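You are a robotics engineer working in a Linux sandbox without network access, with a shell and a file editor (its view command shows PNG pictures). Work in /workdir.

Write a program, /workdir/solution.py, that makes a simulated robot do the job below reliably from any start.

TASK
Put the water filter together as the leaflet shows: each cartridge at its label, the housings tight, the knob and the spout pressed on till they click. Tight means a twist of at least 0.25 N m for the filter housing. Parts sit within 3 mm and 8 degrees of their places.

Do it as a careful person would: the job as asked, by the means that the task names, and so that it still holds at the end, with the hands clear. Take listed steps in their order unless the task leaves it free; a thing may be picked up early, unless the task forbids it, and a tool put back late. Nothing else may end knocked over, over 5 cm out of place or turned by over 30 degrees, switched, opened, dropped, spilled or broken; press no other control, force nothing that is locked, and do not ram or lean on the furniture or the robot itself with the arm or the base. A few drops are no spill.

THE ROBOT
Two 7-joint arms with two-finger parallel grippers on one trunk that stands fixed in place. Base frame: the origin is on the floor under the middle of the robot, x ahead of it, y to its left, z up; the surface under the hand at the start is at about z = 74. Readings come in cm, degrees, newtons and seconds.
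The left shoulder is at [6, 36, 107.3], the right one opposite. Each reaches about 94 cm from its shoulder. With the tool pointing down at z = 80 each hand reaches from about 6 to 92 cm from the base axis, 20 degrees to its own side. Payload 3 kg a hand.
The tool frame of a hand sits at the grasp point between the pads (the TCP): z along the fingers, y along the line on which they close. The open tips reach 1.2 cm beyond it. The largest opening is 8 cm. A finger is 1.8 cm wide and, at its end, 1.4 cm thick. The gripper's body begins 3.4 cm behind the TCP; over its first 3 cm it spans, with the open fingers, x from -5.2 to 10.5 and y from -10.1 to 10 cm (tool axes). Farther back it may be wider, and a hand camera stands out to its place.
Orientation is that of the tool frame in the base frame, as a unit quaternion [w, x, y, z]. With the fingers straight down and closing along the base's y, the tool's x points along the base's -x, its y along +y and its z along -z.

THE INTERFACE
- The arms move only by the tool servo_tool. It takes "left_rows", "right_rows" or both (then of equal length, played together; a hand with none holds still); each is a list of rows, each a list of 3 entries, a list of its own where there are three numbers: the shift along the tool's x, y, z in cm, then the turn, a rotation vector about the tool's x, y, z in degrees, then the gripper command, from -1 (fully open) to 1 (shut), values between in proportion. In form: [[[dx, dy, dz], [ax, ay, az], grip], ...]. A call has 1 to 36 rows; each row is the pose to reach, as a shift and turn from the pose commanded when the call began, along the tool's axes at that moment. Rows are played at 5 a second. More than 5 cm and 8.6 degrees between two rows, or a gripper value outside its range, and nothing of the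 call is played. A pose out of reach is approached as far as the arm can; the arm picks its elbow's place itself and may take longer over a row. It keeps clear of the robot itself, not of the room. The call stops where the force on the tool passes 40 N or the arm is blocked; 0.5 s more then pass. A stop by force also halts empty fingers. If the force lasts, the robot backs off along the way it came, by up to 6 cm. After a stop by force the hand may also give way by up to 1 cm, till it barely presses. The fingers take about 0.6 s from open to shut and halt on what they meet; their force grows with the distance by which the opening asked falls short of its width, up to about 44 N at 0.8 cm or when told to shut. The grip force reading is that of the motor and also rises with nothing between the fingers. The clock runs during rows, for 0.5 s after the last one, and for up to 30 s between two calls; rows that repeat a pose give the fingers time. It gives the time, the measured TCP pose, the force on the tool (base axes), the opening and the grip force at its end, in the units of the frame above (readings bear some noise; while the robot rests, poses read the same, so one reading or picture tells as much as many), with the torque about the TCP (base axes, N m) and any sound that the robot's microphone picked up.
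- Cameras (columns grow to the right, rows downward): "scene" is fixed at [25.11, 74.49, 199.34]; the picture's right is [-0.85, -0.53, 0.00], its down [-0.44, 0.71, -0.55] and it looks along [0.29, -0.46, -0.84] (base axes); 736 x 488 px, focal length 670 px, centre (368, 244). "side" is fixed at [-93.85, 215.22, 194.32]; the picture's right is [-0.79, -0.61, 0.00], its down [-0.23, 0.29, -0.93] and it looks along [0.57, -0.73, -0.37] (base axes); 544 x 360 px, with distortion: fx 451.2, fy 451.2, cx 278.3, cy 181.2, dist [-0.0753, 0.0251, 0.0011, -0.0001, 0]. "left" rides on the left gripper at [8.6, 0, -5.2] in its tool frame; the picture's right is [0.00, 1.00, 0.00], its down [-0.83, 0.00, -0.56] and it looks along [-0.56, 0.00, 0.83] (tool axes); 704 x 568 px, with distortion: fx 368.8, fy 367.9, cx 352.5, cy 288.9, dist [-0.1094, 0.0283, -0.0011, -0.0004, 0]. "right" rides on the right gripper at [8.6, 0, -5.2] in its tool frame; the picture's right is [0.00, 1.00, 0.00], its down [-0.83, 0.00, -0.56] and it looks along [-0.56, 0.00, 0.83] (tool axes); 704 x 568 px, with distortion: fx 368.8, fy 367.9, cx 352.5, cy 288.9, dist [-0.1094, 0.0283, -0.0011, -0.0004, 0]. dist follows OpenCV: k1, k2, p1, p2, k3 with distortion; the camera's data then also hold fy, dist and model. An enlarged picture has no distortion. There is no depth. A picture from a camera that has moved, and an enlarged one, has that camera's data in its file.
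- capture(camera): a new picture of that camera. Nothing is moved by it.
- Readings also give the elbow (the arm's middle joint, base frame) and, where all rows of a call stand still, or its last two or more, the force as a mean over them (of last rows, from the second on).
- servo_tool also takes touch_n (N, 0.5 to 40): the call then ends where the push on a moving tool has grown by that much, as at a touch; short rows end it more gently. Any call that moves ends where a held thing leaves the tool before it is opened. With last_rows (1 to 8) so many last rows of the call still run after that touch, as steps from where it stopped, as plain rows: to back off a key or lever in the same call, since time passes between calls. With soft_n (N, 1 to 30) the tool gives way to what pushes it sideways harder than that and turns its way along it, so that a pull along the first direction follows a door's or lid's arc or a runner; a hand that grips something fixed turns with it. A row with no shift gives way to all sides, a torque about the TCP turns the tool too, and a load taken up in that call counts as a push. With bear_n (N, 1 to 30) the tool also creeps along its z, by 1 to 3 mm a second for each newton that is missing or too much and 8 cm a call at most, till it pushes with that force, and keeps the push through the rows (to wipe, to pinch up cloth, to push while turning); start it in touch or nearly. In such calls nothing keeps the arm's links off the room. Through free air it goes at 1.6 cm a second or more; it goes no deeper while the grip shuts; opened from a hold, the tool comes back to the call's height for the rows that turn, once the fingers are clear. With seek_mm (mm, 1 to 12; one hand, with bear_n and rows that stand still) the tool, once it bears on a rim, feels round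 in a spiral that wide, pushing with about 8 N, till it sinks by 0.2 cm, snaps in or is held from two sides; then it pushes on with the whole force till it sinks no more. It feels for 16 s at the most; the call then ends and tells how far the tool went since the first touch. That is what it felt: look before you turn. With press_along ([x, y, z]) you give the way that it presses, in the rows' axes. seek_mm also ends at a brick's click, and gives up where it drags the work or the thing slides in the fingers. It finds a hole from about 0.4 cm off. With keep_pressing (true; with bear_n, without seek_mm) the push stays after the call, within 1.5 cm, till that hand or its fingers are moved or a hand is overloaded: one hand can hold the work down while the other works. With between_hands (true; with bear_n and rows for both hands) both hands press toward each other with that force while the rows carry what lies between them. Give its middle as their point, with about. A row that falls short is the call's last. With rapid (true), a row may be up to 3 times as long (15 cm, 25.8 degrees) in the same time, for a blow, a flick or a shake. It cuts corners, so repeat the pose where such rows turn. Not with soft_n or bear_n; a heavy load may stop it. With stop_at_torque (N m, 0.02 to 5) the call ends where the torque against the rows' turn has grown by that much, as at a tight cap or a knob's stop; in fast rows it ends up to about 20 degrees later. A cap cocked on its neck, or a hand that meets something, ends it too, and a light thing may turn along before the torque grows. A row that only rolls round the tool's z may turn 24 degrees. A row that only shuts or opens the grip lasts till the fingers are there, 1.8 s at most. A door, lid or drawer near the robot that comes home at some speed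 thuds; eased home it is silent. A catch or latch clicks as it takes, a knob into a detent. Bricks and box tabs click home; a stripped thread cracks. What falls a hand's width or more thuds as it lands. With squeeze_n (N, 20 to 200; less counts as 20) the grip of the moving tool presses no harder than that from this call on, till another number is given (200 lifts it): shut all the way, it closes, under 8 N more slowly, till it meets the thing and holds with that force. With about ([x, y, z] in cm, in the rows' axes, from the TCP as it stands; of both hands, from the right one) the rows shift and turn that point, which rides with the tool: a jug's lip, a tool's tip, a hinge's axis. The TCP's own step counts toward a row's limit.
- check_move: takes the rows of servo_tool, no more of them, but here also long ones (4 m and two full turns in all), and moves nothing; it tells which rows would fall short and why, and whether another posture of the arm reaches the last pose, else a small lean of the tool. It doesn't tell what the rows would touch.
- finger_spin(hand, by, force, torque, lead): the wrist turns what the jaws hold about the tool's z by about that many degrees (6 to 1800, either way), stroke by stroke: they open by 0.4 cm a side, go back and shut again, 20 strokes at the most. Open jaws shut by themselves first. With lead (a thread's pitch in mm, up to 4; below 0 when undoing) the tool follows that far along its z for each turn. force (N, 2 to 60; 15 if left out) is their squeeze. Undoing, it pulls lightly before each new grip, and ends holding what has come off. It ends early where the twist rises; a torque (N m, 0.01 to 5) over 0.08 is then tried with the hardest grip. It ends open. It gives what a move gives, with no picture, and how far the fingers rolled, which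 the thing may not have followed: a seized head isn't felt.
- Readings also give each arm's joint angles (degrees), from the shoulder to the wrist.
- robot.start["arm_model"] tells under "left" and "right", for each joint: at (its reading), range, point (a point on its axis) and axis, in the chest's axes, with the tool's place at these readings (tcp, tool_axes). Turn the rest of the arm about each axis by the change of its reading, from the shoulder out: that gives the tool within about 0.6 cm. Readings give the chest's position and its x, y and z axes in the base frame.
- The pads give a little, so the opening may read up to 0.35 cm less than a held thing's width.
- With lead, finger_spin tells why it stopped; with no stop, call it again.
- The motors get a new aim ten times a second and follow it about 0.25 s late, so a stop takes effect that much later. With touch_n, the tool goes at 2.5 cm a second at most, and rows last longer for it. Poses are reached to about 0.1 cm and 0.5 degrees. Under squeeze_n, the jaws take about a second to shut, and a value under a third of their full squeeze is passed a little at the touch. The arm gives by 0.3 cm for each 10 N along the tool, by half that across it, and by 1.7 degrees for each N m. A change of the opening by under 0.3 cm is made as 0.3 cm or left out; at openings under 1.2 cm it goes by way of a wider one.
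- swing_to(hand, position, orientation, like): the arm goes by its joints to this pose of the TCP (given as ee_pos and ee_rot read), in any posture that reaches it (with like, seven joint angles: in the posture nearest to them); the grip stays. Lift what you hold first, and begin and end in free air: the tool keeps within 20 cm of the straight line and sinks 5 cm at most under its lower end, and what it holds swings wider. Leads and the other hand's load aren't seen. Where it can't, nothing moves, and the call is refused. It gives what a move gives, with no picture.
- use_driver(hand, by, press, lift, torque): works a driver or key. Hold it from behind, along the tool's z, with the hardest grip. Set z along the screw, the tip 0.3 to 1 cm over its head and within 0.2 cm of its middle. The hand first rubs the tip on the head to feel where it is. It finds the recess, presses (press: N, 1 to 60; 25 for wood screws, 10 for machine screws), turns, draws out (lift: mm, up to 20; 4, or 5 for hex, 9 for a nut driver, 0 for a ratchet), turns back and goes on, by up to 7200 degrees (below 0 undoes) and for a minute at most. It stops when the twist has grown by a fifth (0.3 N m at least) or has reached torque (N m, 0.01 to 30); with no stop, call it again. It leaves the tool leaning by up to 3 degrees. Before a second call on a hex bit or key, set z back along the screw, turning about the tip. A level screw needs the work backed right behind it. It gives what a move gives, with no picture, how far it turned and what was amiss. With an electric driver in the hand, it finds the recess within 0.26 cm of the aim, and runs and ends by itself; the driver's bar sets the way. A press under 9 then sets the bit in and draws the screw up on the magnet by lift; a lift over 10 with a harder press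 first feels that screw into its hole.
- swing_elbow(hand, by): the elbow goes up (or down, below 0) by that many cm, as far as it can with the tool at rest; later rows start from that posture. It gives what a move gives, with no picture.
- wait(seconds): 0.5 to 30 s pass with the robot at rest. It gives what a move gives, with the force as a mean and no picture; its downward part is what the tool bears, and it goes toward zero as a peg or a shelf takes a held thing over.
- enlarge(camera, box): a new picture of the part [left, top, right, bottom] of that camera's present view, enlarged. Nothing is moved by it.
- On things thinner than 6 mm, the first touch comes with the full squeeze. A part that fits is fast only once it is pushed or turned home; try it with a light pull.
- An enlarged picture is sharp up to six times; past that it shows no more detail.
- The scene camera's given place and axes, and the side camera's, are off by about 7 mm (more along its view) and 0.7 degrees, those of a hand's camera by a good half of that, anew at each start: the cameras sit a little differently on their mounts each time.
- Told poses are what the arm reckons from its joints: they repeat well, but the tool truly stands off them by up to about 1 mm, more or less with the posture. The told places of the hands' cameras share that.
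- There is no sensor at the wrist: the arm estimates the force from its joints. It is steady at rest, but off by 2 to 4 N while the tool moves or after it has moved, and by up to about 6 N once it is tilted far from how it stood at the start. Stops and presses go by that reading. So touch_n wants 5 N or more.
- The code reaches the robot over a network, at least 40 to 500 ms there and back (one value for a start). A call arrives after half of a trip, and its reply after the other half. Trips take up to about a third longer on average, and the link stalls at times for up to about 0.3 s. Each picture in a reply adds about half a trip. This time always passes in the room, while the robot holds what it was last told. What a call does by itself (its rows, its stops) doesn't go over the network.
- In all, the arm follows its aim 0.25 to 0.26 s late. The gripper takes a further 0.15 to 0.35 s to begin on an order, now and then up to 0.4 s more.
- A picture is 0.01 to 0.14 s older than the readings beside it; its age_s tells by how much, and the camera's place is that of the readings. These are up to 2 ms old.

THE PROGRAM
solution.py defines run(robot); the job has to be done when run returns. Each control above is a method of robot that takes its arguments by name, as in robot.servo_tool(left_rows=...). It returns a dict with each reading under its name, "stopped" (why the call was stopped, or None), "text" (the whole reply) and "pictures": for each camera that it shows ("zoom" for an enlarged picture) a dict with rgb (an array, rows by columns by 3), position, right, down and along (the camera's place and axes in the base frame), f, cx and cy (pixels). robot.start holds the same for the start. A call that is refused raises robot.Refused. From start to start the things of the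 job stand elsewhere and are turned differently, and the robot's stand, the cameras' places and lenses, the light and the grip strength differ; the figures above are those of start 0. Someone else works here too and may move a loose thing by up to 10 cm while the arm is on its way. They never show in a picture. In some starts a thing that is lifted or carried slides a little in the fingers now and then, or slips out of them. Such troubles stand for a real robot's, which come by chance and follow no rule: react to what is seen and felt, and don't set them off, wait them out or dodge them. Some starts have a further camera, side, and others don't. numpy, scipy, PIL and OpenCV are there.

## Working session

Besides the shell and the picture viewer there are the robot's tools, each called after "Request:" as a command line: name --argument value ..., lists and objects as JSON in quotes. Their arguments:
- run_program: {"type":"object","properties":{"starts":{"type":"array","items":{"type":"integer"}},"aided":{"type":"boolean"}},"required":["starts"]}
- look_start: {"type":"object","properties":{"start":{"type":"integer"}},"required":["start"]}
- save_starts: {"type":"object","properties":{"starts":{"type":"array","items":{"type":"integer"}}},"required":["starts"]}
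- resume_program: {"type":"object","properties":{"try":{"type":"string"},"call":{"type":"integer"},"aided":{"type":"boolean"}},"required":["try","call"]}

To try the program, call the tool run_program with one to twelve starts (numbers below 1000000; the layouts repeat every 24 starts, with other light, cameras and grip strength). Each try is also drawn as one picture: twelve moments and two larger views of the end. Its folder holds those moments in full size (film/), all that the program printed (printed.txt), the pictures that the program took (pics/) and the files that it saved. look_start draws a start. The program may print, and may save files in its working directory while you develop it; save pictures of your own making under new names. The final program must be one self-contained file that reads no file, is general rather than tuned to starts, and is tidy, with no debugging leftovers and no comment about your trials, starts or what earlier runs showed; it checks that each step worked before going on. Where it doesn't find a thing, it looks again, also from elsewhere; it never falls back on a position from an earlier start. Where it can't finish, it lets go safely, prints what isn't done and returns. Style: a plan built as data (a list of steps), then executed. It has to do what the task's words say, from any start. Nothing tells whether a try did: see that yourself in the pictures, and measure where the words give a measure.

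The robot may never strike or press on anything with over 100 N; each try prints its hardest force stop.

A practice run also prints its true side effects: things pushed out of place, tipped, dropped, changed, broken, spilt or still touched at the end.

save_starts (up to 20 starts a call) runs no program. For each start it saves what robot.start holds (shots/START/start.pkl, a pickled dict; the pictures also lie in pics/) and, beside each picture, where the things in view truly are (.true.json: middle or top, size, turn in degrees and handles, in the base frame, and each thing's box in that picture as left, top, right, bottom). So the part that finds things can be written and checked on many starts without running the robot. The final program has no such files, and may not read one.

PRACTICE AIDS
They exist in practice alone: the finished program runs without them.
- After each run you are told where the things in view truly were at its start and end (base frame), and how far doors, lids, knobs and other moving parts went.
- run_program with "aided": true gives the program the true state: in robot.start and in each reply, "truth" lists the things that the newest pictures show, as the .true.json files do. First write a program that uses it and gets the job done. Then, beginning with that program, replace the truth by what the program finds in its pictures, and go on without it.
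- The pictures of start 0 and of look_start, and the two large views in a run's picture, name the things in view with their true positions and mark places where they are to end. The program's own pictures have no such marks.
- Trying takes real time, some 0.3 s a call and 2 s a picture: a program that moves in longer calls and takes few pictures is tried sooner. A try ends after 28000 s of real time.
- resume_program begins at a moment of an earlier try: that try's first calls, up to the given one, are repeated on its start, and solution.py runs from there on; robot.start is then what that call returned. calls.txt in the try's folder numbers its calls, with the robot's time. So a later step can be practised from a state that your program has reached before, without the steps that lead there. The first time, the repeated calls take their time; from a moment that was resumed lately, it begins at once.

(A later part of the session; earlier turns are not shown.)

```bash
cd /workdir && ls && wc -l src/*.py dev/*.py && cat build.sh
```

```text
build.sh
dev
exp
lib.py
m.py
pics
runs
shots
solution.py
src
start0
v
   18 src/00_head.py
  130 src/10_geometry.py
  287 src/20_arm.py
  279 src/30_vision.py
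   73 src/40_shapes.py
  203 src/50_parts.py
  134 src/60_scene.py
  183 src/70_planning.py
  110 src/80_fitting.py
  231 src/90_job.py
    7 dev/lax.py
   88 dev/log.py
   20 dev/t_block.py
   83 dev/t_exp1.py
   17 dev/t_x.py
 1863 total
#!/bin/bash
# usage: build.sh [dev tail files]
cd /workdir; cat src/*.py > lib.py; cat lib.py "$@" > solution.py
```

```bash
cd /workdir && cat src/00_head.py src/10_geometry.py src/20_arm.py
```

```text
"""Puts the three-stage water filter together as its leaflet shows.

The hand cameras are calibrated on the base's labels, the table is surveyed, and the steps of
PLAN are carried out in order. Each part is found, stood upright if need be, fitted and looked
at again. Lengths are in cm, angles in degrees and forces in N, all in the robot's base frame.
"""
from contextlib import suppress
from copy import copy
from dataclasses import dataclass
from functools import cached_property
from itertools import groupby, islice, permutations, product
from typing import Callable, NamedTuple

import cv2
import numpy as np
from scipy.ndimage import gaussian_filter1d
from scipy.spatial.transform import Rotation


# ------------------------------------------------------------------------------------ geometry

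X, Y, Z = np.eye(3)
DOWN = np.diag([-1.0, 1.0, -1.0])


class Setback(Exception):
    """A step did not go as planned; it may work after a new look."""


def length(v):
    return np.linalg.norm(v, axis=-1)


def unit(v):
    return v / np.maximum(length(v), 1e-9)[..., None]


def turn(vector):
    """The rotation matrix of a rotation vector."""
    return Rotation.from_rotvec(vector, degrees=True).as_matrix()


def turn_vector(matrix):
    return Rotation.from_matrix(matrix).as_rotvec(degrees=True)


def angle_between(a, b):
    return np.degrees(np.arctan2(length(np.cross(a, b)), np.sum(a * b, axis=-1)))


def swing(a, b):
    """The shortest rotation that takes direction a to direction b."""
    return turn(unit(np.cross(a, b) + 1e-8 * X) * angle_between(a, b))


def heading(degrees):
    return np.array([np.cos(np.radians(degrees)), np.sin(np.radians(degrees)), 0.0])


def bearing(v):
    return np.degrees(np.arctan2(v[..., 1], v[..., 0]))


def wrap(degrees, middle=0.0):
    return (degrees - middle + 180) % 360 - 180 + middle


def lattice(*axes):
    return np.array(list(product(*axes)), float)


class Pose(NamedTuple):
    """A place p and axes R (its columns); both may be stacks."""
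    p: np.ndarray
    R: np.ndarray

    def place(self, local):
        return self.p + np.asarray(local, float) @ self.R.T

    def local(self, points):
        return (points - self.p) @ self.R

    def times(self, other):
        return Pose(self.place(other.p), self.R @ other.R)

    def inverse(self):
        return Pose(-self.p @ self.R, self.R.T)

    def shifted(self, shift):
        return Pose(self.p + shift, self.R)

    def item(self, index):
        return Pose(self.p[index], self.R[index])

    def nudged(self, change):
        """Shifted and turned along its own axes by six numbers."""
        return self.times(Pose(change[:3], turn(change[3:6])))


def level(x, y, z, yaw=0.0):
    return Pose(np.array([x, y, z], float), turn(yaw * Z))


def stack(poses):
    return Pose(np.array([pose.p for pose in poses]), np.array([pose.R for pose in poses]))


class Cylinder(NamedTuple):
    centre: np.ndarray
    axis: np.ndarray
    radius: float
    half: float

    def moved(self, pose):
        return Cylinder(pose.place(self.centre), pose.R @ self.axis, self.radius, self.half)

    def distance(self, points):
        offset = points - self.centre
        along = offset @ self.axis
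        side = np.sqrt(np.maximum((offset ** 2).sum(-1) - along ** 2, 0)) - self.radius
        end = np.abs(along) - self.half
        return np.hypot(np.maximum(side, 0), np.maximum(end, 0)) + np.minimum(np.maximum(side, end), 0)


class Box(NamedTuple):
    pose: Pose
    half: tuple

    def moved(self, pose):
        return Box(pose.times(self.pose), self.half)

    def distance(self, points):
        out = np.abs(self.pose.local(points)) - self.half
        return length(np.maximum(out, 0)) + np.minimum(out.max(-1), 0)


def block(low, high):
    low, high = np.array(low, float), np.array(high, float)
    return Box(level(*(low + high) / 2), (high - low) / 2)


def post(foot, radius, height):
    return Cylinder(np.array(foot, float) + height / 2 * Z, Z, radius, height / 2)


def rod(start, end, radius):
    return Cylinder((start + end) / 2, unit(end - start), radius, length(end - start) / 2)


# ---------------------------------------------------------------------------------------- arms

FULL_OPENING = 8.0
TIP = 1.2
CAMERA_PLACE = np.array([8.6, 0.0, -5.2])
CAMERA_LEAN = 34.2
REST_POSTURE = [0, -47, 0, 158, 0, 69, 0]


def finger_balls(opening):
    """Both fingers as balls (x, y, z, radius) in the tool's axes; a radius includes its margin."""
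    balls = []
    for z, x, side, share in product(np.linspace(TIP, -3.4, 7), (-0.9, 0, 0.9), (-1, 1), (0, 0.5, 1)):
        thickness = np.interp(-z, (0.9, 2.5), (1.5, 2.7))
        balls.append((x, side * (opening / 2 + share * thickness), z, 0.08 if z > -1 else 0.25))
    return np.array(balls)


def body_balls():
    """The gripper's body, its camera and the wrist's last link."""
    across = np.linspace(-9.5, 9.5, 13)
    return np.vstack([
        lattice((-1.3, 0, 1.3), across, (-4.2,), (1.3,)),
        lattice((-1.2, 1.2), across * 0.93, (-6.2, -9.2), (2.1,)),
        lattice((-4.6,), (-1.2, 0, 1.2), (-4.7, -6.2, -7.6), (1.3,)),
        lattice((8.7, 10.1), (-0.7, 0.7), (-6.0, -7.4), (1.6,)),
        [(7, 0, -7.8, 1.6), (5, 0, -8.8, 1.6)],
        lattice((0,), (-6.5, 6.5), (-12.5,), (4.2,)),
        lattice((0,), (0,), (-13, -17, -21, -25), (5.5,)),
    ])


BODY_BALLS = body_balls()


def twist_of(R):
    """The tool's turn about the vertical, counted from fingers down with the camera behind."""
    quaternion = Rotation.from_matrix(R @ DOWN).as_quat()
    return np.degrees(2 * np.arctan2(quaternion[..., 2], quaternion[..., 3]))


def tool_axes(twist, pitch=0.0):
    """Fingers down, turned by twist, their tips swung away from the camera's side by pitch."""
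    return turn(twist * Z) @ turn(-pitch * Y) @ DOWN


def viewpoint(target, distance, twist, slant):
    """The tool's pose from which its camera sees target, slanted from the vertical along twist."""
    R = tool_axes(twist, slant - CAMERA_LEAN)
    return Pose(target - R @ (CAMERA_PLACE + distance * turn(-CAMERA_LEAN * Y) @ Z), R)


class Chain:
    """An arm's kinematics, for many poses at once. The left arm mirrors the right one."""

    def __init__(self, start, name):
        self.side = 1 if name == "left" else -1
        model = start["arm_model"][name]
        chest = Pose(np.array(start["chest position"]), np.array(start["chest axes"]).T)
        self.at = np.array(model["at"])
        self.low, self.high = np.array(model["range"]).T
        self.points = chest.place(model["point"])
        self.axes = unit(np.array(model["axis"]) @ chest.R.T)
        self.tool = chest.times(Pose(np.array(model["tcp"]), np.array(model["tool_axes"]).T))

    def forward(self, angles):
        """The joints' places and axes and the tool's pose."""
        R, shift = np.tile(np.eye(3), (len(angles), 1, 1)), np.zeros((len(angles), 3))
        points, axes = [], []
        for point, axis, change in zip(self.points, self.axes, (angles - self.at).T):
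            points.append(R @ point + shift)
            axes.append(R @ axis)
            R = R @ turn(np.outer(change, axis))
            shift = points[-1] - R @ point
        return np.stack(points, 1), np.stack(axes, 1), Pose(R @ self.tool.p + shift, R @ self.tool.R)

    def twist(self, pose):
        """The pose's twist, on the side of the full turn that the last joint can reach."""
        return wrap(twist_of(pose.R), bearing(pose.p - self.points[0]) - 45 * self.side)

    def solve(self, poses):
        """For a stack of poses: the joints' places and axes, elbow up, and the room left in the joints."""
        facing = bearing(poses.p - self.points[0])
        angles = np.tile([0.0, 25, 0, 110, 0, 45, 0], (len(facing), 1))
        angles[:, 0], angles[:, 6] = -self.side * facing, self.side * (self.twist(poses) - facing)
        weights = np.array([1, 1, 0.15, 1, 1, 1, 1])
        for _ in range(16):
            points, axes, tool = self.forward(angles)
            error = np.hstack([(poses.p - tool.p) / 30, np.radians(turn_vector(poses.R @ tool.R.transpose(0, 2, 1)))])
            columns = np.concatenate([np.cross(axes, tool.p[:, None] - points) / 30, axes], 2) * weights[:, None]
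            normal = columns.transpose(0, 2, 1) @ columns + 1e-3 * np.eye(6)
            change = np.degrees((columns @ np.linalg.solve(normal, error[..., None]))[..., 0]) * weights
            change *= np.minimum(1, 25 / (np.abs(change).max(1, keepdims=True) + 1e-9))
            angles = np.clip(angles + change, self.low, self.high)
        room = np.minimum(angles - self.low, self.high - angles)
        room[:, 3], room[:, 5] = angles[:, 3] - 38, angles[:, 5] + 5
        return points, axes, np.where(length(error) < 0.01, room.min(1), -1.0)


def link_balls(points, axes):
    """Forearm and wrist as balls in the base frame: their centres (poses x balls x 3) and radii."""
    elbow, wrist, across = points[:, 3], points[:, 5], axes[:, 5]
    centres = [wrist + share * (elbow - wrist) for share in (0, 0.2, 0.4, 0.6, 0.8, 1)]
    centres += [wrist + side * 6.5 * across + share * (elbow - wrist) for side in (-1, 1) for share in (0, 0.2)]
    return np.stack(centres, 1), np.array([6.5, 6.5, 7, 7.5, 8.5, 11.5, 6, 5.5, 6, 5.5])


def clearances(centres, radii, solids):
    """The gap between each set of balls and each solid (sets x solids), counted up to a few cm."""
    middle = centres.mean(1)
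    extent = (length(centres - middle[:, None]) + radii).max(1)
    gaps = np.full((len(centres), len(solids)), 5.0)
    for k, solid in enumerate(solids):
        near = solid.distance(middle) < extent + 3
        if near.any():
            gaps[near, k] = (solid.distance(centres[near]) - radii).min(1)
    return gaps


def carried(poses, balls):
    """Balls that ride with the tool, at each of its poses."""
    return poses.p[:, None] + balls[:, :3] @ poses.R.transpose(0, 2, 1), balls[:, 3]


def way_up(R):
    """The way up that keeps a thing midway between the fingers."""
    return unit(Z - R[..., 2:, 1] * R[..., 1])


class Arm:
    """One arm: its readings, its moves and its camera."""

    def __init__(self, robot, name):
        self.robot, self.name = robot, name
        self.chain = Chain(robot.start, name)
        self.side = self.chain.side
        self.reply = robot.start
        self.opening = FULL_OPENING
        self.held = self.source = None
        self.mount = np.zeros(6)
        self.white = None

    def read(self, what):
        return self.reply[f"{self.name}_{what}"]

    @property
    def pose(self):
        w, x, y, z = self.read("ee_rot")
        return Pose(np.array(self.read("ee_pos")), Rotation.from_quat([x, y, z, w]).as_matrix())

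    @property
    def width(self):
        return self.read("gripper_width")

    def rows(self, poses):
        here, grip = self.pose, float(np.clip(1 - self.opening / 4, -1, 1))
        return {f"{self.name}_rows": [[here.local(pose.p).tolist(), turn_vector(here.R.T @ pose.R).tolist(), grip]
                                      for pose in poses]}

    def play(self, poses, **options):
        """Plays poses as rows; tells whether the last one was reached without a stop."""
        for first in range(0, len(poses), 36):
            self.reply = self.robot.servo_tool(**self.rows(poses[first:first + 36]), **options)
            if self.reply["stopped"] or "out of reach" in self.reply["text"]:
                return False
        return True

    def between(self, start, goal, step, sweep):
        """Poses from start to goal; twist and lean change evenly, the way the wrist can go."""
        twists = [self.chain.twist(pose) for pose in (start, goal)]
        if length(turn_vector(start.R.T @ goal.R)) < 20:
            twists[1] = wrap(twists[1], twists[0])
        leans = [turn_vector(pose.R @ tool_axes(twist).T) for pose, twist in zip((start, goal), twists)]
        turning = np.hypot(twists[1] - twists[0], 1.2 * length(leans[1] - leans[0]))
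        count = int(np.ceil(max(length(goal.p - start.p) / step, turning / sweep, 1)))
        return [Pose(start.p + share * (goal.p - start.p),
                     turn(leans[0] + share * (leans[1] - leans[0])) @ tool_axes(np.interp(share, (0, 1), twists)))
                for share in np.arange(1, count + 1) / count]

    def along(self, way, step, sweep):
        return [pose for start, goal in zip(way, way[1:]) for pose in self.between(start, goal, step, sweep)]

    def line(self, goal, step=2.0, **options):
        return self.play(self.between(self.pose, goal, step, 6) + [goal], **options)

    def settle(self, goal):
        """Takes out what is left between the tool and its goal."""
        for _ in range(3):
            if length(self.pose.p - goal.p) > 0.055 or length(turn_vector(goal.R.T @ self.pose.R)) > 0.4:
                self.line(goal)

    def grip(self, opening, **options):
        self.opening = opening
        self.play([self.pose], **options)

    def look(self):
        height, width = self.robot.start["pictures"][self.name]["rgb"].shape[:2]
        return View(self.robot.enlarge(camera=self.name, box=[0, 0, width, height])["pictures"]["zoom"], self)

    def pause(self, seconds=0.5):
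        self.reply = self.robot.wait(seconds=seconds)

    def reaches(self, way):
        """Asks the robot whether it can follow these poses from where it stands."""
        poses = self.along([self.pose] + way, 25, 30)
        return len(poses) <= 36 and "hand would fall short" not in self.robot.check_move(**self.rows(poses))["text"]

    def gaps(self, poses, solids, opening):
        """For a stack of poses: the gaps of the fingers and of the rest, and the joints' room."""
        points, axes, room = self.chain.solve(poses)
        fingers = clearances(*carried(poses, finger_balls(opening)), solids)
        rest = np.minimum(clearances(*carried(poses, BODY_BALLS), solids), clearances(*link_balls(points, axes), solids))
        return fingers, rest, room

    def strain(self, poses, solids, opening, rises=(0,)):
        """How awkward each of a stack of poses is, and the way up from it; infinite for what can't be done."""
        cost = (angle_between(poses.R[:, :, 2], -Z) / 45) ** 2
        for rise in rises:
            live = np.flatnonzero(cost < np.inf)
            if len(live):
                some = Pose(poses.p[live] + rise * way_up(poses.R[live]), poses.R[live])
                fingers, rest, room = self.gaps(some, solids, opening)
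                tight = 2 * ramp(fingers, 0.7, 0) ** 2 + 3 * ramp(rest, 2.5, 0) ** 2
                cost[live] += np.where((np.minimum(fingers, rest).min(1) < 0) | (room < 4), np.inf,
                                       (tight.sum(1) + 4 * ramp(room, 30, 4) ** 2) / len(rises))
        return cost

    def route(self, start, goal, solids):
        """The lowest free way up, across and down, if need be by way of a place nearer the robot."""
        def slack(poses):
            poses = stack(poses)
            fingers, rest, room = self.gaps(poses, solids, max(self.width, self.opening))
            load = clearances(*carried(poses, self.held.balls), solids) if self.held else fingers
            return np.where(room < 0, -9, np.minimum(np.minimum(fingers, load) - 1.2, rest - 0.7).min(1))

        allowed = np.minimum(slack([start, goal]) - 0.25, 0)
        if allowed[1] < -8:
            return None
        floor = min(start.p[2], goal.p[2])
        for least, detour, rise in product((0, max(allowed.min(), -0.9)), (None, 0.75, 0.55), (0, 3, 6, 10, 14, 19, 25, 32)):
            over = [Pose(np.append(pose.p[:2], max(pose.p[2], floor + rise)), pose.R) for pose in (start, goal)]
            middle = []
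            if detour:
                hub = (over[0].p + over[1].p) / 2 * (1, 0.7, 1)
                hub[0] = max(detour * hub[0], 42)
                middle = [Pose(hub, start.R), Pose(hub, goal.R)]
            legs = [[start, over[0]], [over[0], *middle, over[1]], [over[1], goal]]
            limits = (allowed[0] if allowed[0] > -8 else -99, least, allowed[1])
            if all(slack(self.along(legs[k], 2.0, 8)).min() >= limits[k] for k in (1, 0, 2)):
                return [over[0], *middle, over[1], goal]
        return None

    def travel(self, goal, solids, step=4.0):
        """Goes to goal through free air."""
        way = self.route(self.pose, goal, solids)
        if way is None or not self.reaches(way):
            raise Setback(f"the {self.name} hand has no free way to {goal.p.round()}")
        poses = self.along([self.pose] + way, step, 7.5)
        while poses:
            fingers = stack([self.pose] + poses).R[:, :, 2]
            count = np.searchsorted(np.cumsum(angle_between(fingers[:-1], fingers[1:])), 24)
            piece, poses = poses[:count], poses[count:]
            if not self.play(piece + piece[-1:]):
                raise Setback(f"the {self.name} hand was stopped on its way: {self.reply['stopped']}")
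            self.raise_elbow()

    def raise_elbow(self):
        """Brings the elbow back up where a change of lean has swung it aside."""
        if length(self.read("elbow") - self.chain.solve(stack([self.pose]))[0][0, 3]) > 4:
            self.reply = self.robot.swing_elbow(hand=self.name, by=10)

    def unwind(self):
        """Rolls the tool about its own z till its last joint is back in the middle of its turn."""
        change = self.side * self.read("joint angles")[6]
        rolls = np.linspace(0, change, int(abs(change) / 15) + 2)
        self.play([self.pose.nudged(np.array([0, 0, 0, 0, 0, roll])) for roll in [*rolls[1:], change]])
        self.raise_elbow()

    def park(self, solids):
        place = Pose(np.array([36.0, self.side * 38, 108]), DOWN)
        if length(self.pose.p - place.p) > 1:
            self.opening = FULL_OPENING
            self.travel(place, solids)
            if np.abs(np.subtract(self.read("joint angles"), REST_POSTURE)).max() > 40:
                self.reply = self.robot.swing_to(hand=self.name, position=place.p.tolist(), orientation=[0, 0, 1, 0], like=REST_POSTURE)
```

```bash
cd /workdir && cat src/30_vision.py src/40_shapes.py
```

```text
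# -------------------------------------------------------------------------------------- vision

TO_TONES = np.float32([[1, 0, 0], [-1, -1, 1], [0, 1, 0]])
FIXED = 1e-3
MOUNT_SPREAD = (0.3, 0.3, 0.6, 0.3, 0.3, 0.3)


BLUE, GREEN, YELLOW, RED, BLACK, WHITE, GLASS, PALE, WOOD, PINE, TINTED, NOT_PINE = range(12)


def ramp(value, zero, one):
    return np.clip((value - zero) / (one - zero), 0, 1)


def colour_shares(tones):
    """How far tones are each of the colours above, from 0 to 1."""
    red, blue, light = np.moveaxis(tones, -1, 0)
    wood = ramp(red - blue, 0.25, 0.55)
    is_blue = ramp(blue - red, 0.05, 0.35) * ramp(blue, -0.05, 0.1)
    green = ramp(-red, 0.12, 0.3) * ramp(-blue, 0.05, 0.2)
    yellow = ramp(-blue - 1.5 * red, 0.15, 0.4) * ramp(-blue, 0.45, 0.65)
    pale = (1 - wood) * (1 - is_blue) * (1 - green)
    white = pale * ramp(red - blue, 0.35, 0.2) * ramp(light, -1.1, -0.6)
    glass = ramp(red - blue, 0.55, 0.35) * (1 - green) * ramp(-light, 0.2, 0.5)
    pine = wood * ramp(-red - blue, 0.01, 0.08) * ramp(red / (0.01 + abs(blue)), 0.9, 0.75) * (1 - yellow)
    is_red = ramp(red + blue, 0.17, 0.35) * ramp(red, 0.3, 0.5)
    return is_blue, green, yellow, is_red, pale * ramp(-light, 1.0, 1.4), white, glass, pale, wood, pine, 1 - white, 1 - pine


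class View:
    """One undistorted picture of a hand's camera.

    Its tones are log red over green, log blue over green and log green, against the white of
    the camera's first picture.
    """

    def __init__(self, picture, arm):
        left, _, right = np.linalg.svd(np.array([picture["right"], picture["down"], picture["along"]]).T)
        self.told, self.arm = Pose(np.array(picture["position"]), left @ right), arm
        self.focal, self.middle = picture["f"], np.array([picture["cx"], picture["cy"]]) - 0.5
        self.rgb = cv2.GaussianBlur(picture["rgb"].astype(np.float32), (0, 0), 0.6) + 5
        self.size = np.array(self.rgb.shape[1::-1])
        self.update()
        if arm.white is None:
            logs = np.log(self.rgb).reshape(-1, 3)
            arm.white = np.median(logs[np.argsort(logs[:, 2])[int(0.96 * len(logs)):int(0.99 * len(logs))]], 0)
        self.open = np.ones(self.rgb.shape[:2], np.uint8)
        fingers = finger_balls(arm.width)[:, :3] * (1.25, 1, 1)
        for side, (low, high) in product((-1, 1), ((-1.2, 2), (-4, -1))):
            piece = fingers[(side * fingers[:, 1] > 0) & (low < fingers[:, 2]) & (fingers[:, 2] < high)]
            self.cover(arm.pose.place(piece), 0.2)
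        self.cover(arm.pose.place(lattice((-2, 2.2), (-10, 10), (-3.4,))), 0.1)

    def update(self):
        self.pose = self.told.nudged(self.arm.mount)

    def project(self, points):
        local = self.pose.local(points)
        return local[..., :2] * (self.focal / np.maximum(local[..., 2:], 0.5)) + self.middle

    def cover(self, points, margin):
        """Sets aside the pixels in and round the outline of these points."""
        if len(points):
            hull = cv2.convexHull(np.clip(self.project(points), -2e4, 2e4).astype(np.int32))
            scale = self.focal / length(points - self.pose.p).mean()
            cv2.fillConvexPoly(self.open, hull, 0)
            cv2.polylines(self.open, [hull], True, 0, max(1, int(2 * margin * scale)))

    def without(self, bodies):
        """The same picture with these sets of points set aside."""
        view = copy(self)
        view.shares, view.open = self.shares, self.open.copy()
        for points in bodies:
            if (self.pose.local(points)[:, 2] > 1).all():
                view.cover(points, 0.15)
        return view

    def shows(self, pixels):
        index = np.clip(pixels + 0.5, 0, self.size - 1).astype(int)
        return (np.abs(pixels - self.size / 2) < self.size / 2 - 4).all(-1) & (self.open[index[..., 1], index[..., 0]] > 0)

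    def colours(self, pixels):
        flat = pixels.reshape(-1, 2).astype(np.float32)
        grid = np.resize(flat, (len(flat) // 512 + 1, 512, 2))
        colours = cv2.remap(self.rgb, grid, None, cv2.INTER_LINEAR, borderMode=cv2.BORDER_REPLICATE)
        return colours.reshape(-1, 3)[:len(flat)].reshape(*pixels.shape[:-1], 3)

    def tones(self, points):
        """The tones at these points, and which of them are in sight."""
        pixels = self.project(points)
        return (np.log(self.colours(pixels)) - self.arm.white) @ TO_TONES, self.shows(pixels)

    @cached_property
    def shares(self):
        tones = (np.log(self.rgb) - self.arm.white) @ TO_TONES
        return np.stack([(255 * share).astype(np.uint8) for share in colour_shares(tones)], -1)

    def shades(self, points, colours):
        """How far these points show the colours asked for, and which of them are in sight."""
        pixels = self.project(points)
        index = np.clip(pixels + 0.5, 0, self.size - 1).astype(int)
        return self.shares[index[..., 1], index[..., 0], colours] / 255, self.shows(pixels)

    def edges(self, points, tangents, reach):
        """The nearest strong edge across each outline point, averaged along its tangent's length.

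        Gives its offset in cm, the direction of that offset, and its strength (0 for none).
        """
        sight = points - self.pose.p
        across = unit(np.cross(sight, tangents))
        pixels = self.project(points)
        scale = self.project(points + 0.01 * across) - pixels
        run = self.project(points + tangents) - pixels
        normal = unit(np.stack([-run[:, 1], run[:, 0]], 1))
        scale = (scale * normal).sum(1) / 0.01
        span = max(reach * np.abs(scale).mean(), 1.5)
        blur = max(span / 5, 0.7, self.focal / 900)
        steps = np.arange(-24, 25) * (span + 2 * blur) / 24
        line = pixels[:, None] + normal[:, None] * steps[:, None]
        colours = self.colours(line + np.linspace(-1, 1, 5)[:, None, None, None] * run[:, None]).mean(0)
        tones = colours / colours.mean(1, keepdims=True) @ TO_TONES * (1, 1, 0.45)
        pitch = steps[1] - steps[0]
        slope = length(gaussian_filter1d(tones, blur / pitch, axis=1, order=1, mode="nearest")) * blur / pitch * 2.5
        peaks = (slope[:, 1:-1] > slope[:, :-2]) & (slope[:, 1:-1] >= slope[:, 2:]) & (np.abs(steps[1:-1]) <= span)
        best = (slope[:, 1:-1] * peaks * np.exp(-0.5 * (steps[1:-1] / span) ** 2)).argmax(1) + 1
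        before, top, after = (slope[np.arange(len(best)), best + k] for k in (-1, 0, 1))
        offset = steps[best] + pitch * np.clip(0.5 * (before - after) / np.minimum(before - 2 * top + after, -1e-9), -1, 1)
        return offset / scale, across, top * peaks.any(1)


def unhidden(points, eye, solids):
    """Which points have a free line of sight to the eye."""
    ray = points[:, None] + unit(eye - points)[:, None] * np.geomspace(0.3, 16, 16)[:, None]
    free = np.ones(len(points), bool)
    for solid in solids:
        if len(points) and solid.distance(ray[0, 8]) < 22:
            free &= solid.distance(ray).min(1) > 0
    return free


def fit_outline(pose, outline, views, spread, reaches, solids=(), axes=None, calibrate=False):
    """Moves a pose till the outline lies on the pictures' edges.

    outline(eye) gives points and tangents in the pose's axes; spread tells how far the pose may
    be off along and about them, or other axes. With calibrate, the camera's mount is corrected
    as well. Gives the pose and the share of the outline in sight that lies on edges.
    """
    hub = Pose(pose.p, pose.R if axes is None else axes)
    inner = hub.inverse().times(pose)
    spread = np.concatenate([spread, MOUNT_SPREAD if calibrate else []])
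    change, share = np.zeros(len(spread)), 0.0
    if calibrate:
        change[6:] = views[0].arm.mount
    for reach in reaches:
        now, rows, offsets, weights, noises = hub.nudged(change).times(inner), [], [], [], []
        for view in views:
            points, tangents = outline(now.local(view.pose.p))
            points, tangents = now.place(points), tangents @ now.R.T
            keep = view.shows(view.project(points)) & unhidden(points, view.pose.p, solids)
            if keep.sum() < 4:
                continue
            points = points[keep]
            offset, across, strength = view.edges(points, tangents[keep], reach)
            row = [across @ hub.R, np.radians(np.cross(points - now.p, across)) @ hub.R]
            if calibrate:
                row += [-across @ view.pose.R, -np.radians(np.cross(points - view.pose.p, across)) @ view.pose.R]
            rows.append(np.hstack(row))
            offsets.append(offset)
            weights.append(ramp(strength, 0.03, 0.15))
            noises.append(np.hypot(max(reach / 4, 0.03), 0.4 * length(points - view.pose.p) / view.focal))
        if not rows:
            return now, 0.0
        rows, offsets, weights, noises = (np.concatenate(each) for each in (rows, offsets, weights, noises))
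        step = np.zeros(len(spread))
        for _ in range(6):
            misfit = (offsets - rows @ step) / noises
            trust = weights / (1 + misfit ** 2) ** 1.5 / noises ** 2 / 3
            step = np.linalg.solve(rows.T @ (rows * trust[:, None]) + np.diag(spread ** -2.0),
                                   rows.T @ (trust * offsets) - change / spread ** 2)
        change += step
        share = (weights * (np.abs(misfit) < 2)).sum() / (len(weights) + 8)
        if calibrate:
            views[0].arm.mount = change[6:].copy()
            for view in views:
                view.update()
    return hub.nudged(change).times(inner), share


def join(pieces):
    return tuple(np.concatenate(each) for each in zip(*pieces))


def segment(start, end, count):
    start, end = np.array(start, float), np.array(end, float)
    return start + np.outer((np.arange(count) + 0.5) / count, end - start), np.tile((end - start) / count, (count, 1))


def spokes(count):
    angles = np.arange(count) * 2 * np.pi / count
    return np.stack([np.cos(angles), np.sin(angles), 0 * angles], 1)


def rim(eye, centre, radius, half=0, count=32):
    """A level circle: all of it, its half that faces the eye (1) or the other half (-1)."""
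    out = spokes(count)
    points = centre + radius * out
    keep = half * (out * unit(eye - points)).sum(1) >= 0
    return points[keep], 0.08 * radius * np.cross(Z, out)[keep]


def flanks(eye, centre, radius, low, high, count):
    """The two straight edges of an upright cylinder's outline."""
    toward = (eye - centre) * (1, 1, 0)
    if length(toward) < radius + 1.5:
        return np.zeros((0, 3)), np.zeros((0, 3))
    apart = np.degrees(np.arccos(radius / length(toward)))
    feet = [centre + radius * heading(bearing(toward) + side * apart) for side in (-1, 1)]
    return join([segment(foot + low * Z, foot + high * Z, count) for foot in feet])


class Skin(NamedTuple):
    """Points on and round a thing, with the way each faces, the colour it shows and its weight."""
    points: np.ndarray
    normals: np.ndarray
    colours: np.ndarray
    weights: np.ndarray


def patch(points, normals, colour, weight):
    points = np.array(points, float).reshape(-1, 3)
    return points, np.broadcast_to(normals, points.shape), np.full(len(points), colour), np.full(len(points), weight / len(points))


def band(radius, heights, colour, weight):
    return patch([radius * spokes(12) + z * Z for z in heights], np.tile(spokes(12), (len(heights), 1)), colour, weight)


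def face(z, radii, colour, weight):
    return patch([radius * spokes(12) + z * Z for radius in radii], np.sign(z) * Z, colour, weight)


def skin_of(*patches):
    return Skin(*join(patches))


def likeness(poses, skin, views):
    """For a stack of poses: the share of the skin that shows its colours, and in how many views it is seen."""
    axes = poses.R.transpose(0, 2, 1)
    points, normals = poses.p[:, None] + skin.points @ axes, skin.normals @ axes
    total, looks = np.zeros((2, len(points)))
    for view in views:
        facing = np.maximum((normals @ unit(view.pose.p - poses.p)[..., None])[..., 0], 0) * skin.weights
        facing /= facing.sum(1, keepdims=True) + 1e-9
        shares, seen = view.shades(points, skin.colours)
        total += (facing * seen * shares).sum(1)
        looks += (facing * seen).sum(1)
    return total / (looks + 0.15), looks


def climb(pose, rate, spread, rounds=9):
    """The pose near this one that rate(poses) puts highest, by ever narrower sampling; and its rating."""
    draws = np.random.default_rng(0).normal(size=(rounds, 60, 6)) * spread
    for narrowing, changes in zip(np.geomspace(1, 0.15, rounds), draws):
        changes = narrowing * changes
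        ratings = rate(Pose(pose.place(changes[:, :3]), pose.R @ turn(changes[:, 3:])))
        pose = pose.nudged(changes[np.argsort(ratings)[-7:]].mean(0))
    return pose, rate(stack([pose]))[0]


def spot(skin, views, places, yaws):
    """The level pose, near one of these places and yaws, at which a skin matches best; and its likeness."""
    def rate(poses):
        return likeness(poses, skin, views)[0]

    ratings = np.array([rate(Pose(places, turn(yaw * Z)[None])) for yaw in yaws])
    spread = (1, 1, 0, 0, 0, 3 if len(yaws) > 1 else 0)
    return max((climb(level(*places[ratings[k].argmax()], yaws[k]), rate, spread) for k in np.argsort(ratings.max(1))[-3:]),
               key=lambda found: found[1])


# ---------------------------------------------------------------------------- what stands about

TABLE = 74.0
BOARD_TOP = TABLE + 1.2
PEG_SHOULDER = TABLE + 2.1
BASE_TOP = TABLE + 3.5

# The base's axes: x along it toward the spout's end, y away from the labels, z from its top.
NECKS = [np.array([x, 0.0, 0.0]) for x in (-12.0, -3.5, 5.0)]
LABELS = [neck - 4.7 * Y for neck in NECKS]
STEM = np.array([12.5, 3.6, 0.0])
SOCKET = np.array([12.5, -2.8, 0.0])
HOLDER = np.array([7.5, -2.2, 0.0])
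SLOPE = np.array([0.0, 9.6, 26.5])


@dataclass(eq=False)
class Shape:
    """How a thing looks and what room it takes, in its own axes."""
    name: str
    skin: Skin
    outline: Callable
    solids: list


def frame(half_x, half_y, step=2.5):
    """Points along the sides of a level rectangle."""
    xs, ys = (np.linspace(-half, half, int(2 * half / step) + 2) for half in (half_x, half_y))
    return np.vstack([lattice(xs, (-half_y, half_y), (0,)), lattice((-half_x, half_x), ys[1:-1], (0,))])


def rectangle(middle, half_x, half_y, step):
    corners = np.array([(-1, -1, 0), (1, -1, 0), (1, 1, 0), (-1, 1, 0)]) * (half_x, half_y, 0) + middle
    return join([segment(corners[k - 1], corners[k], round(2 * (half_y, half_x)[k % 2] / step) + 2) for k in range(4)])


def board(name, solids):
    skin = skin_of(patch([frame(11.2, 9.2), frame(11.2, 9.2) * 0.8], Z, PINE, 1), patch(frame(13, 11), Z, NOT_PINE, 0.6))
    return Shape(name, skin, lambda eye: rectangle(0, 12, 10, 1), [block((-12, -10, -1.2), (12, 10, 0)), *solids])


ROOM = Shape(
    "room",
    skin_of(*[patch(np.vstack([lattice(np.arange(-55, -3, 3), side * np.array([0.7, 2]), (0,)),
                               lattice(side * np.array([-0.7, -2]), np.r_[3:30:2, 92:115:2], (0,))]), Z, colour, 1)
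              for side, colour in ((1, WOOD), (-1, PALE))]),
    lambda eye: join([segment(-55 * X, 0 * X, 40), segment(0 * Y, 118 * Y, 80)]),
    [block((-82, -9, -50), (9, 200, 0)), block((0.8, -9, -50), (50, 200, 200)), block((-150, -50, -50), (9, -0.8, 200))])

LEAFLET = Shape(
    "leaflet",
    skin_of(patch([x * X + 0.04 * SLOPE for x in np.linspace(-20.3, 20.3, 15)], Z, WHITE, 1),
            patch(lattice(np.linspace(-20, 20, 15), (-0.8, -2), (0,)), Z, WOOD, 0.7),
            *[patch([side * x * X + share * SLOPE for side in (-1, 1) for share in np.arange(0.03, 0.4, 0.05)], Z, colour, 0.6)
              for x, colour in ((19, WHITE), (20.5, WHITE), (22, TINTED))]),
    lambda eye: join([segment(-21 * X, 21 * X, 40), *[segment(x * X, x * X + SLOPE, 20) for x in (-21, 21)]]),
    [block((-21, 0, 0), (21, length(SLOPE), 0)).moved(Pose(foot * Y, swing(Y, SLOPE * (1, side, 1))))
     for foot, side in ((0, 1), (2 * SLOPE[1], -1))] + [block((-21, 4.8, 0), (21, 14.4, 13))])

BASE = Shape(
    "base",
    skin_of(patch(frame(15.3, 5.9), Z, WHITE, 1), patch(frame(17, 7.5), Z, TINTED, 0.6),
            patch(lattice(np.linspace(-14, 9, 12), (-3.3,), (0,)), Z, WHITE, 0.3),
            patch([label + (x, y, 0) for label in LABELS for x in (-3.1, 0, 3.1) for y in (-0.6, 0.6)], Z, TINTED, 0.5),
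            patch(frame(19, 10) - 3.5 * Z, Z, WOOD, 0.5)),
    lambda eye: join([rectangle(label, 3.5, 0.89, 0.55) for label in LABELS]),
    [block((-16, -6.5, -3.5), (16, 6.5, 0)), post(STEM, 0.4, 1.6), post(SOCKET, 1.08, 2.2),
     *[post(neck, radius, height) for neck in NECKS for radius, height in ((2.33, 1.3), (0.5, 2.8))]])

SEAL_BOARD = board("seal board", [post((x, -5, 0), 2.72, 0.9) for x in (-8.5, 0, 8.5)])
SPOUT_BOARD = board("spout board", [post(HOLDER, 1.1, 3.5)])
```

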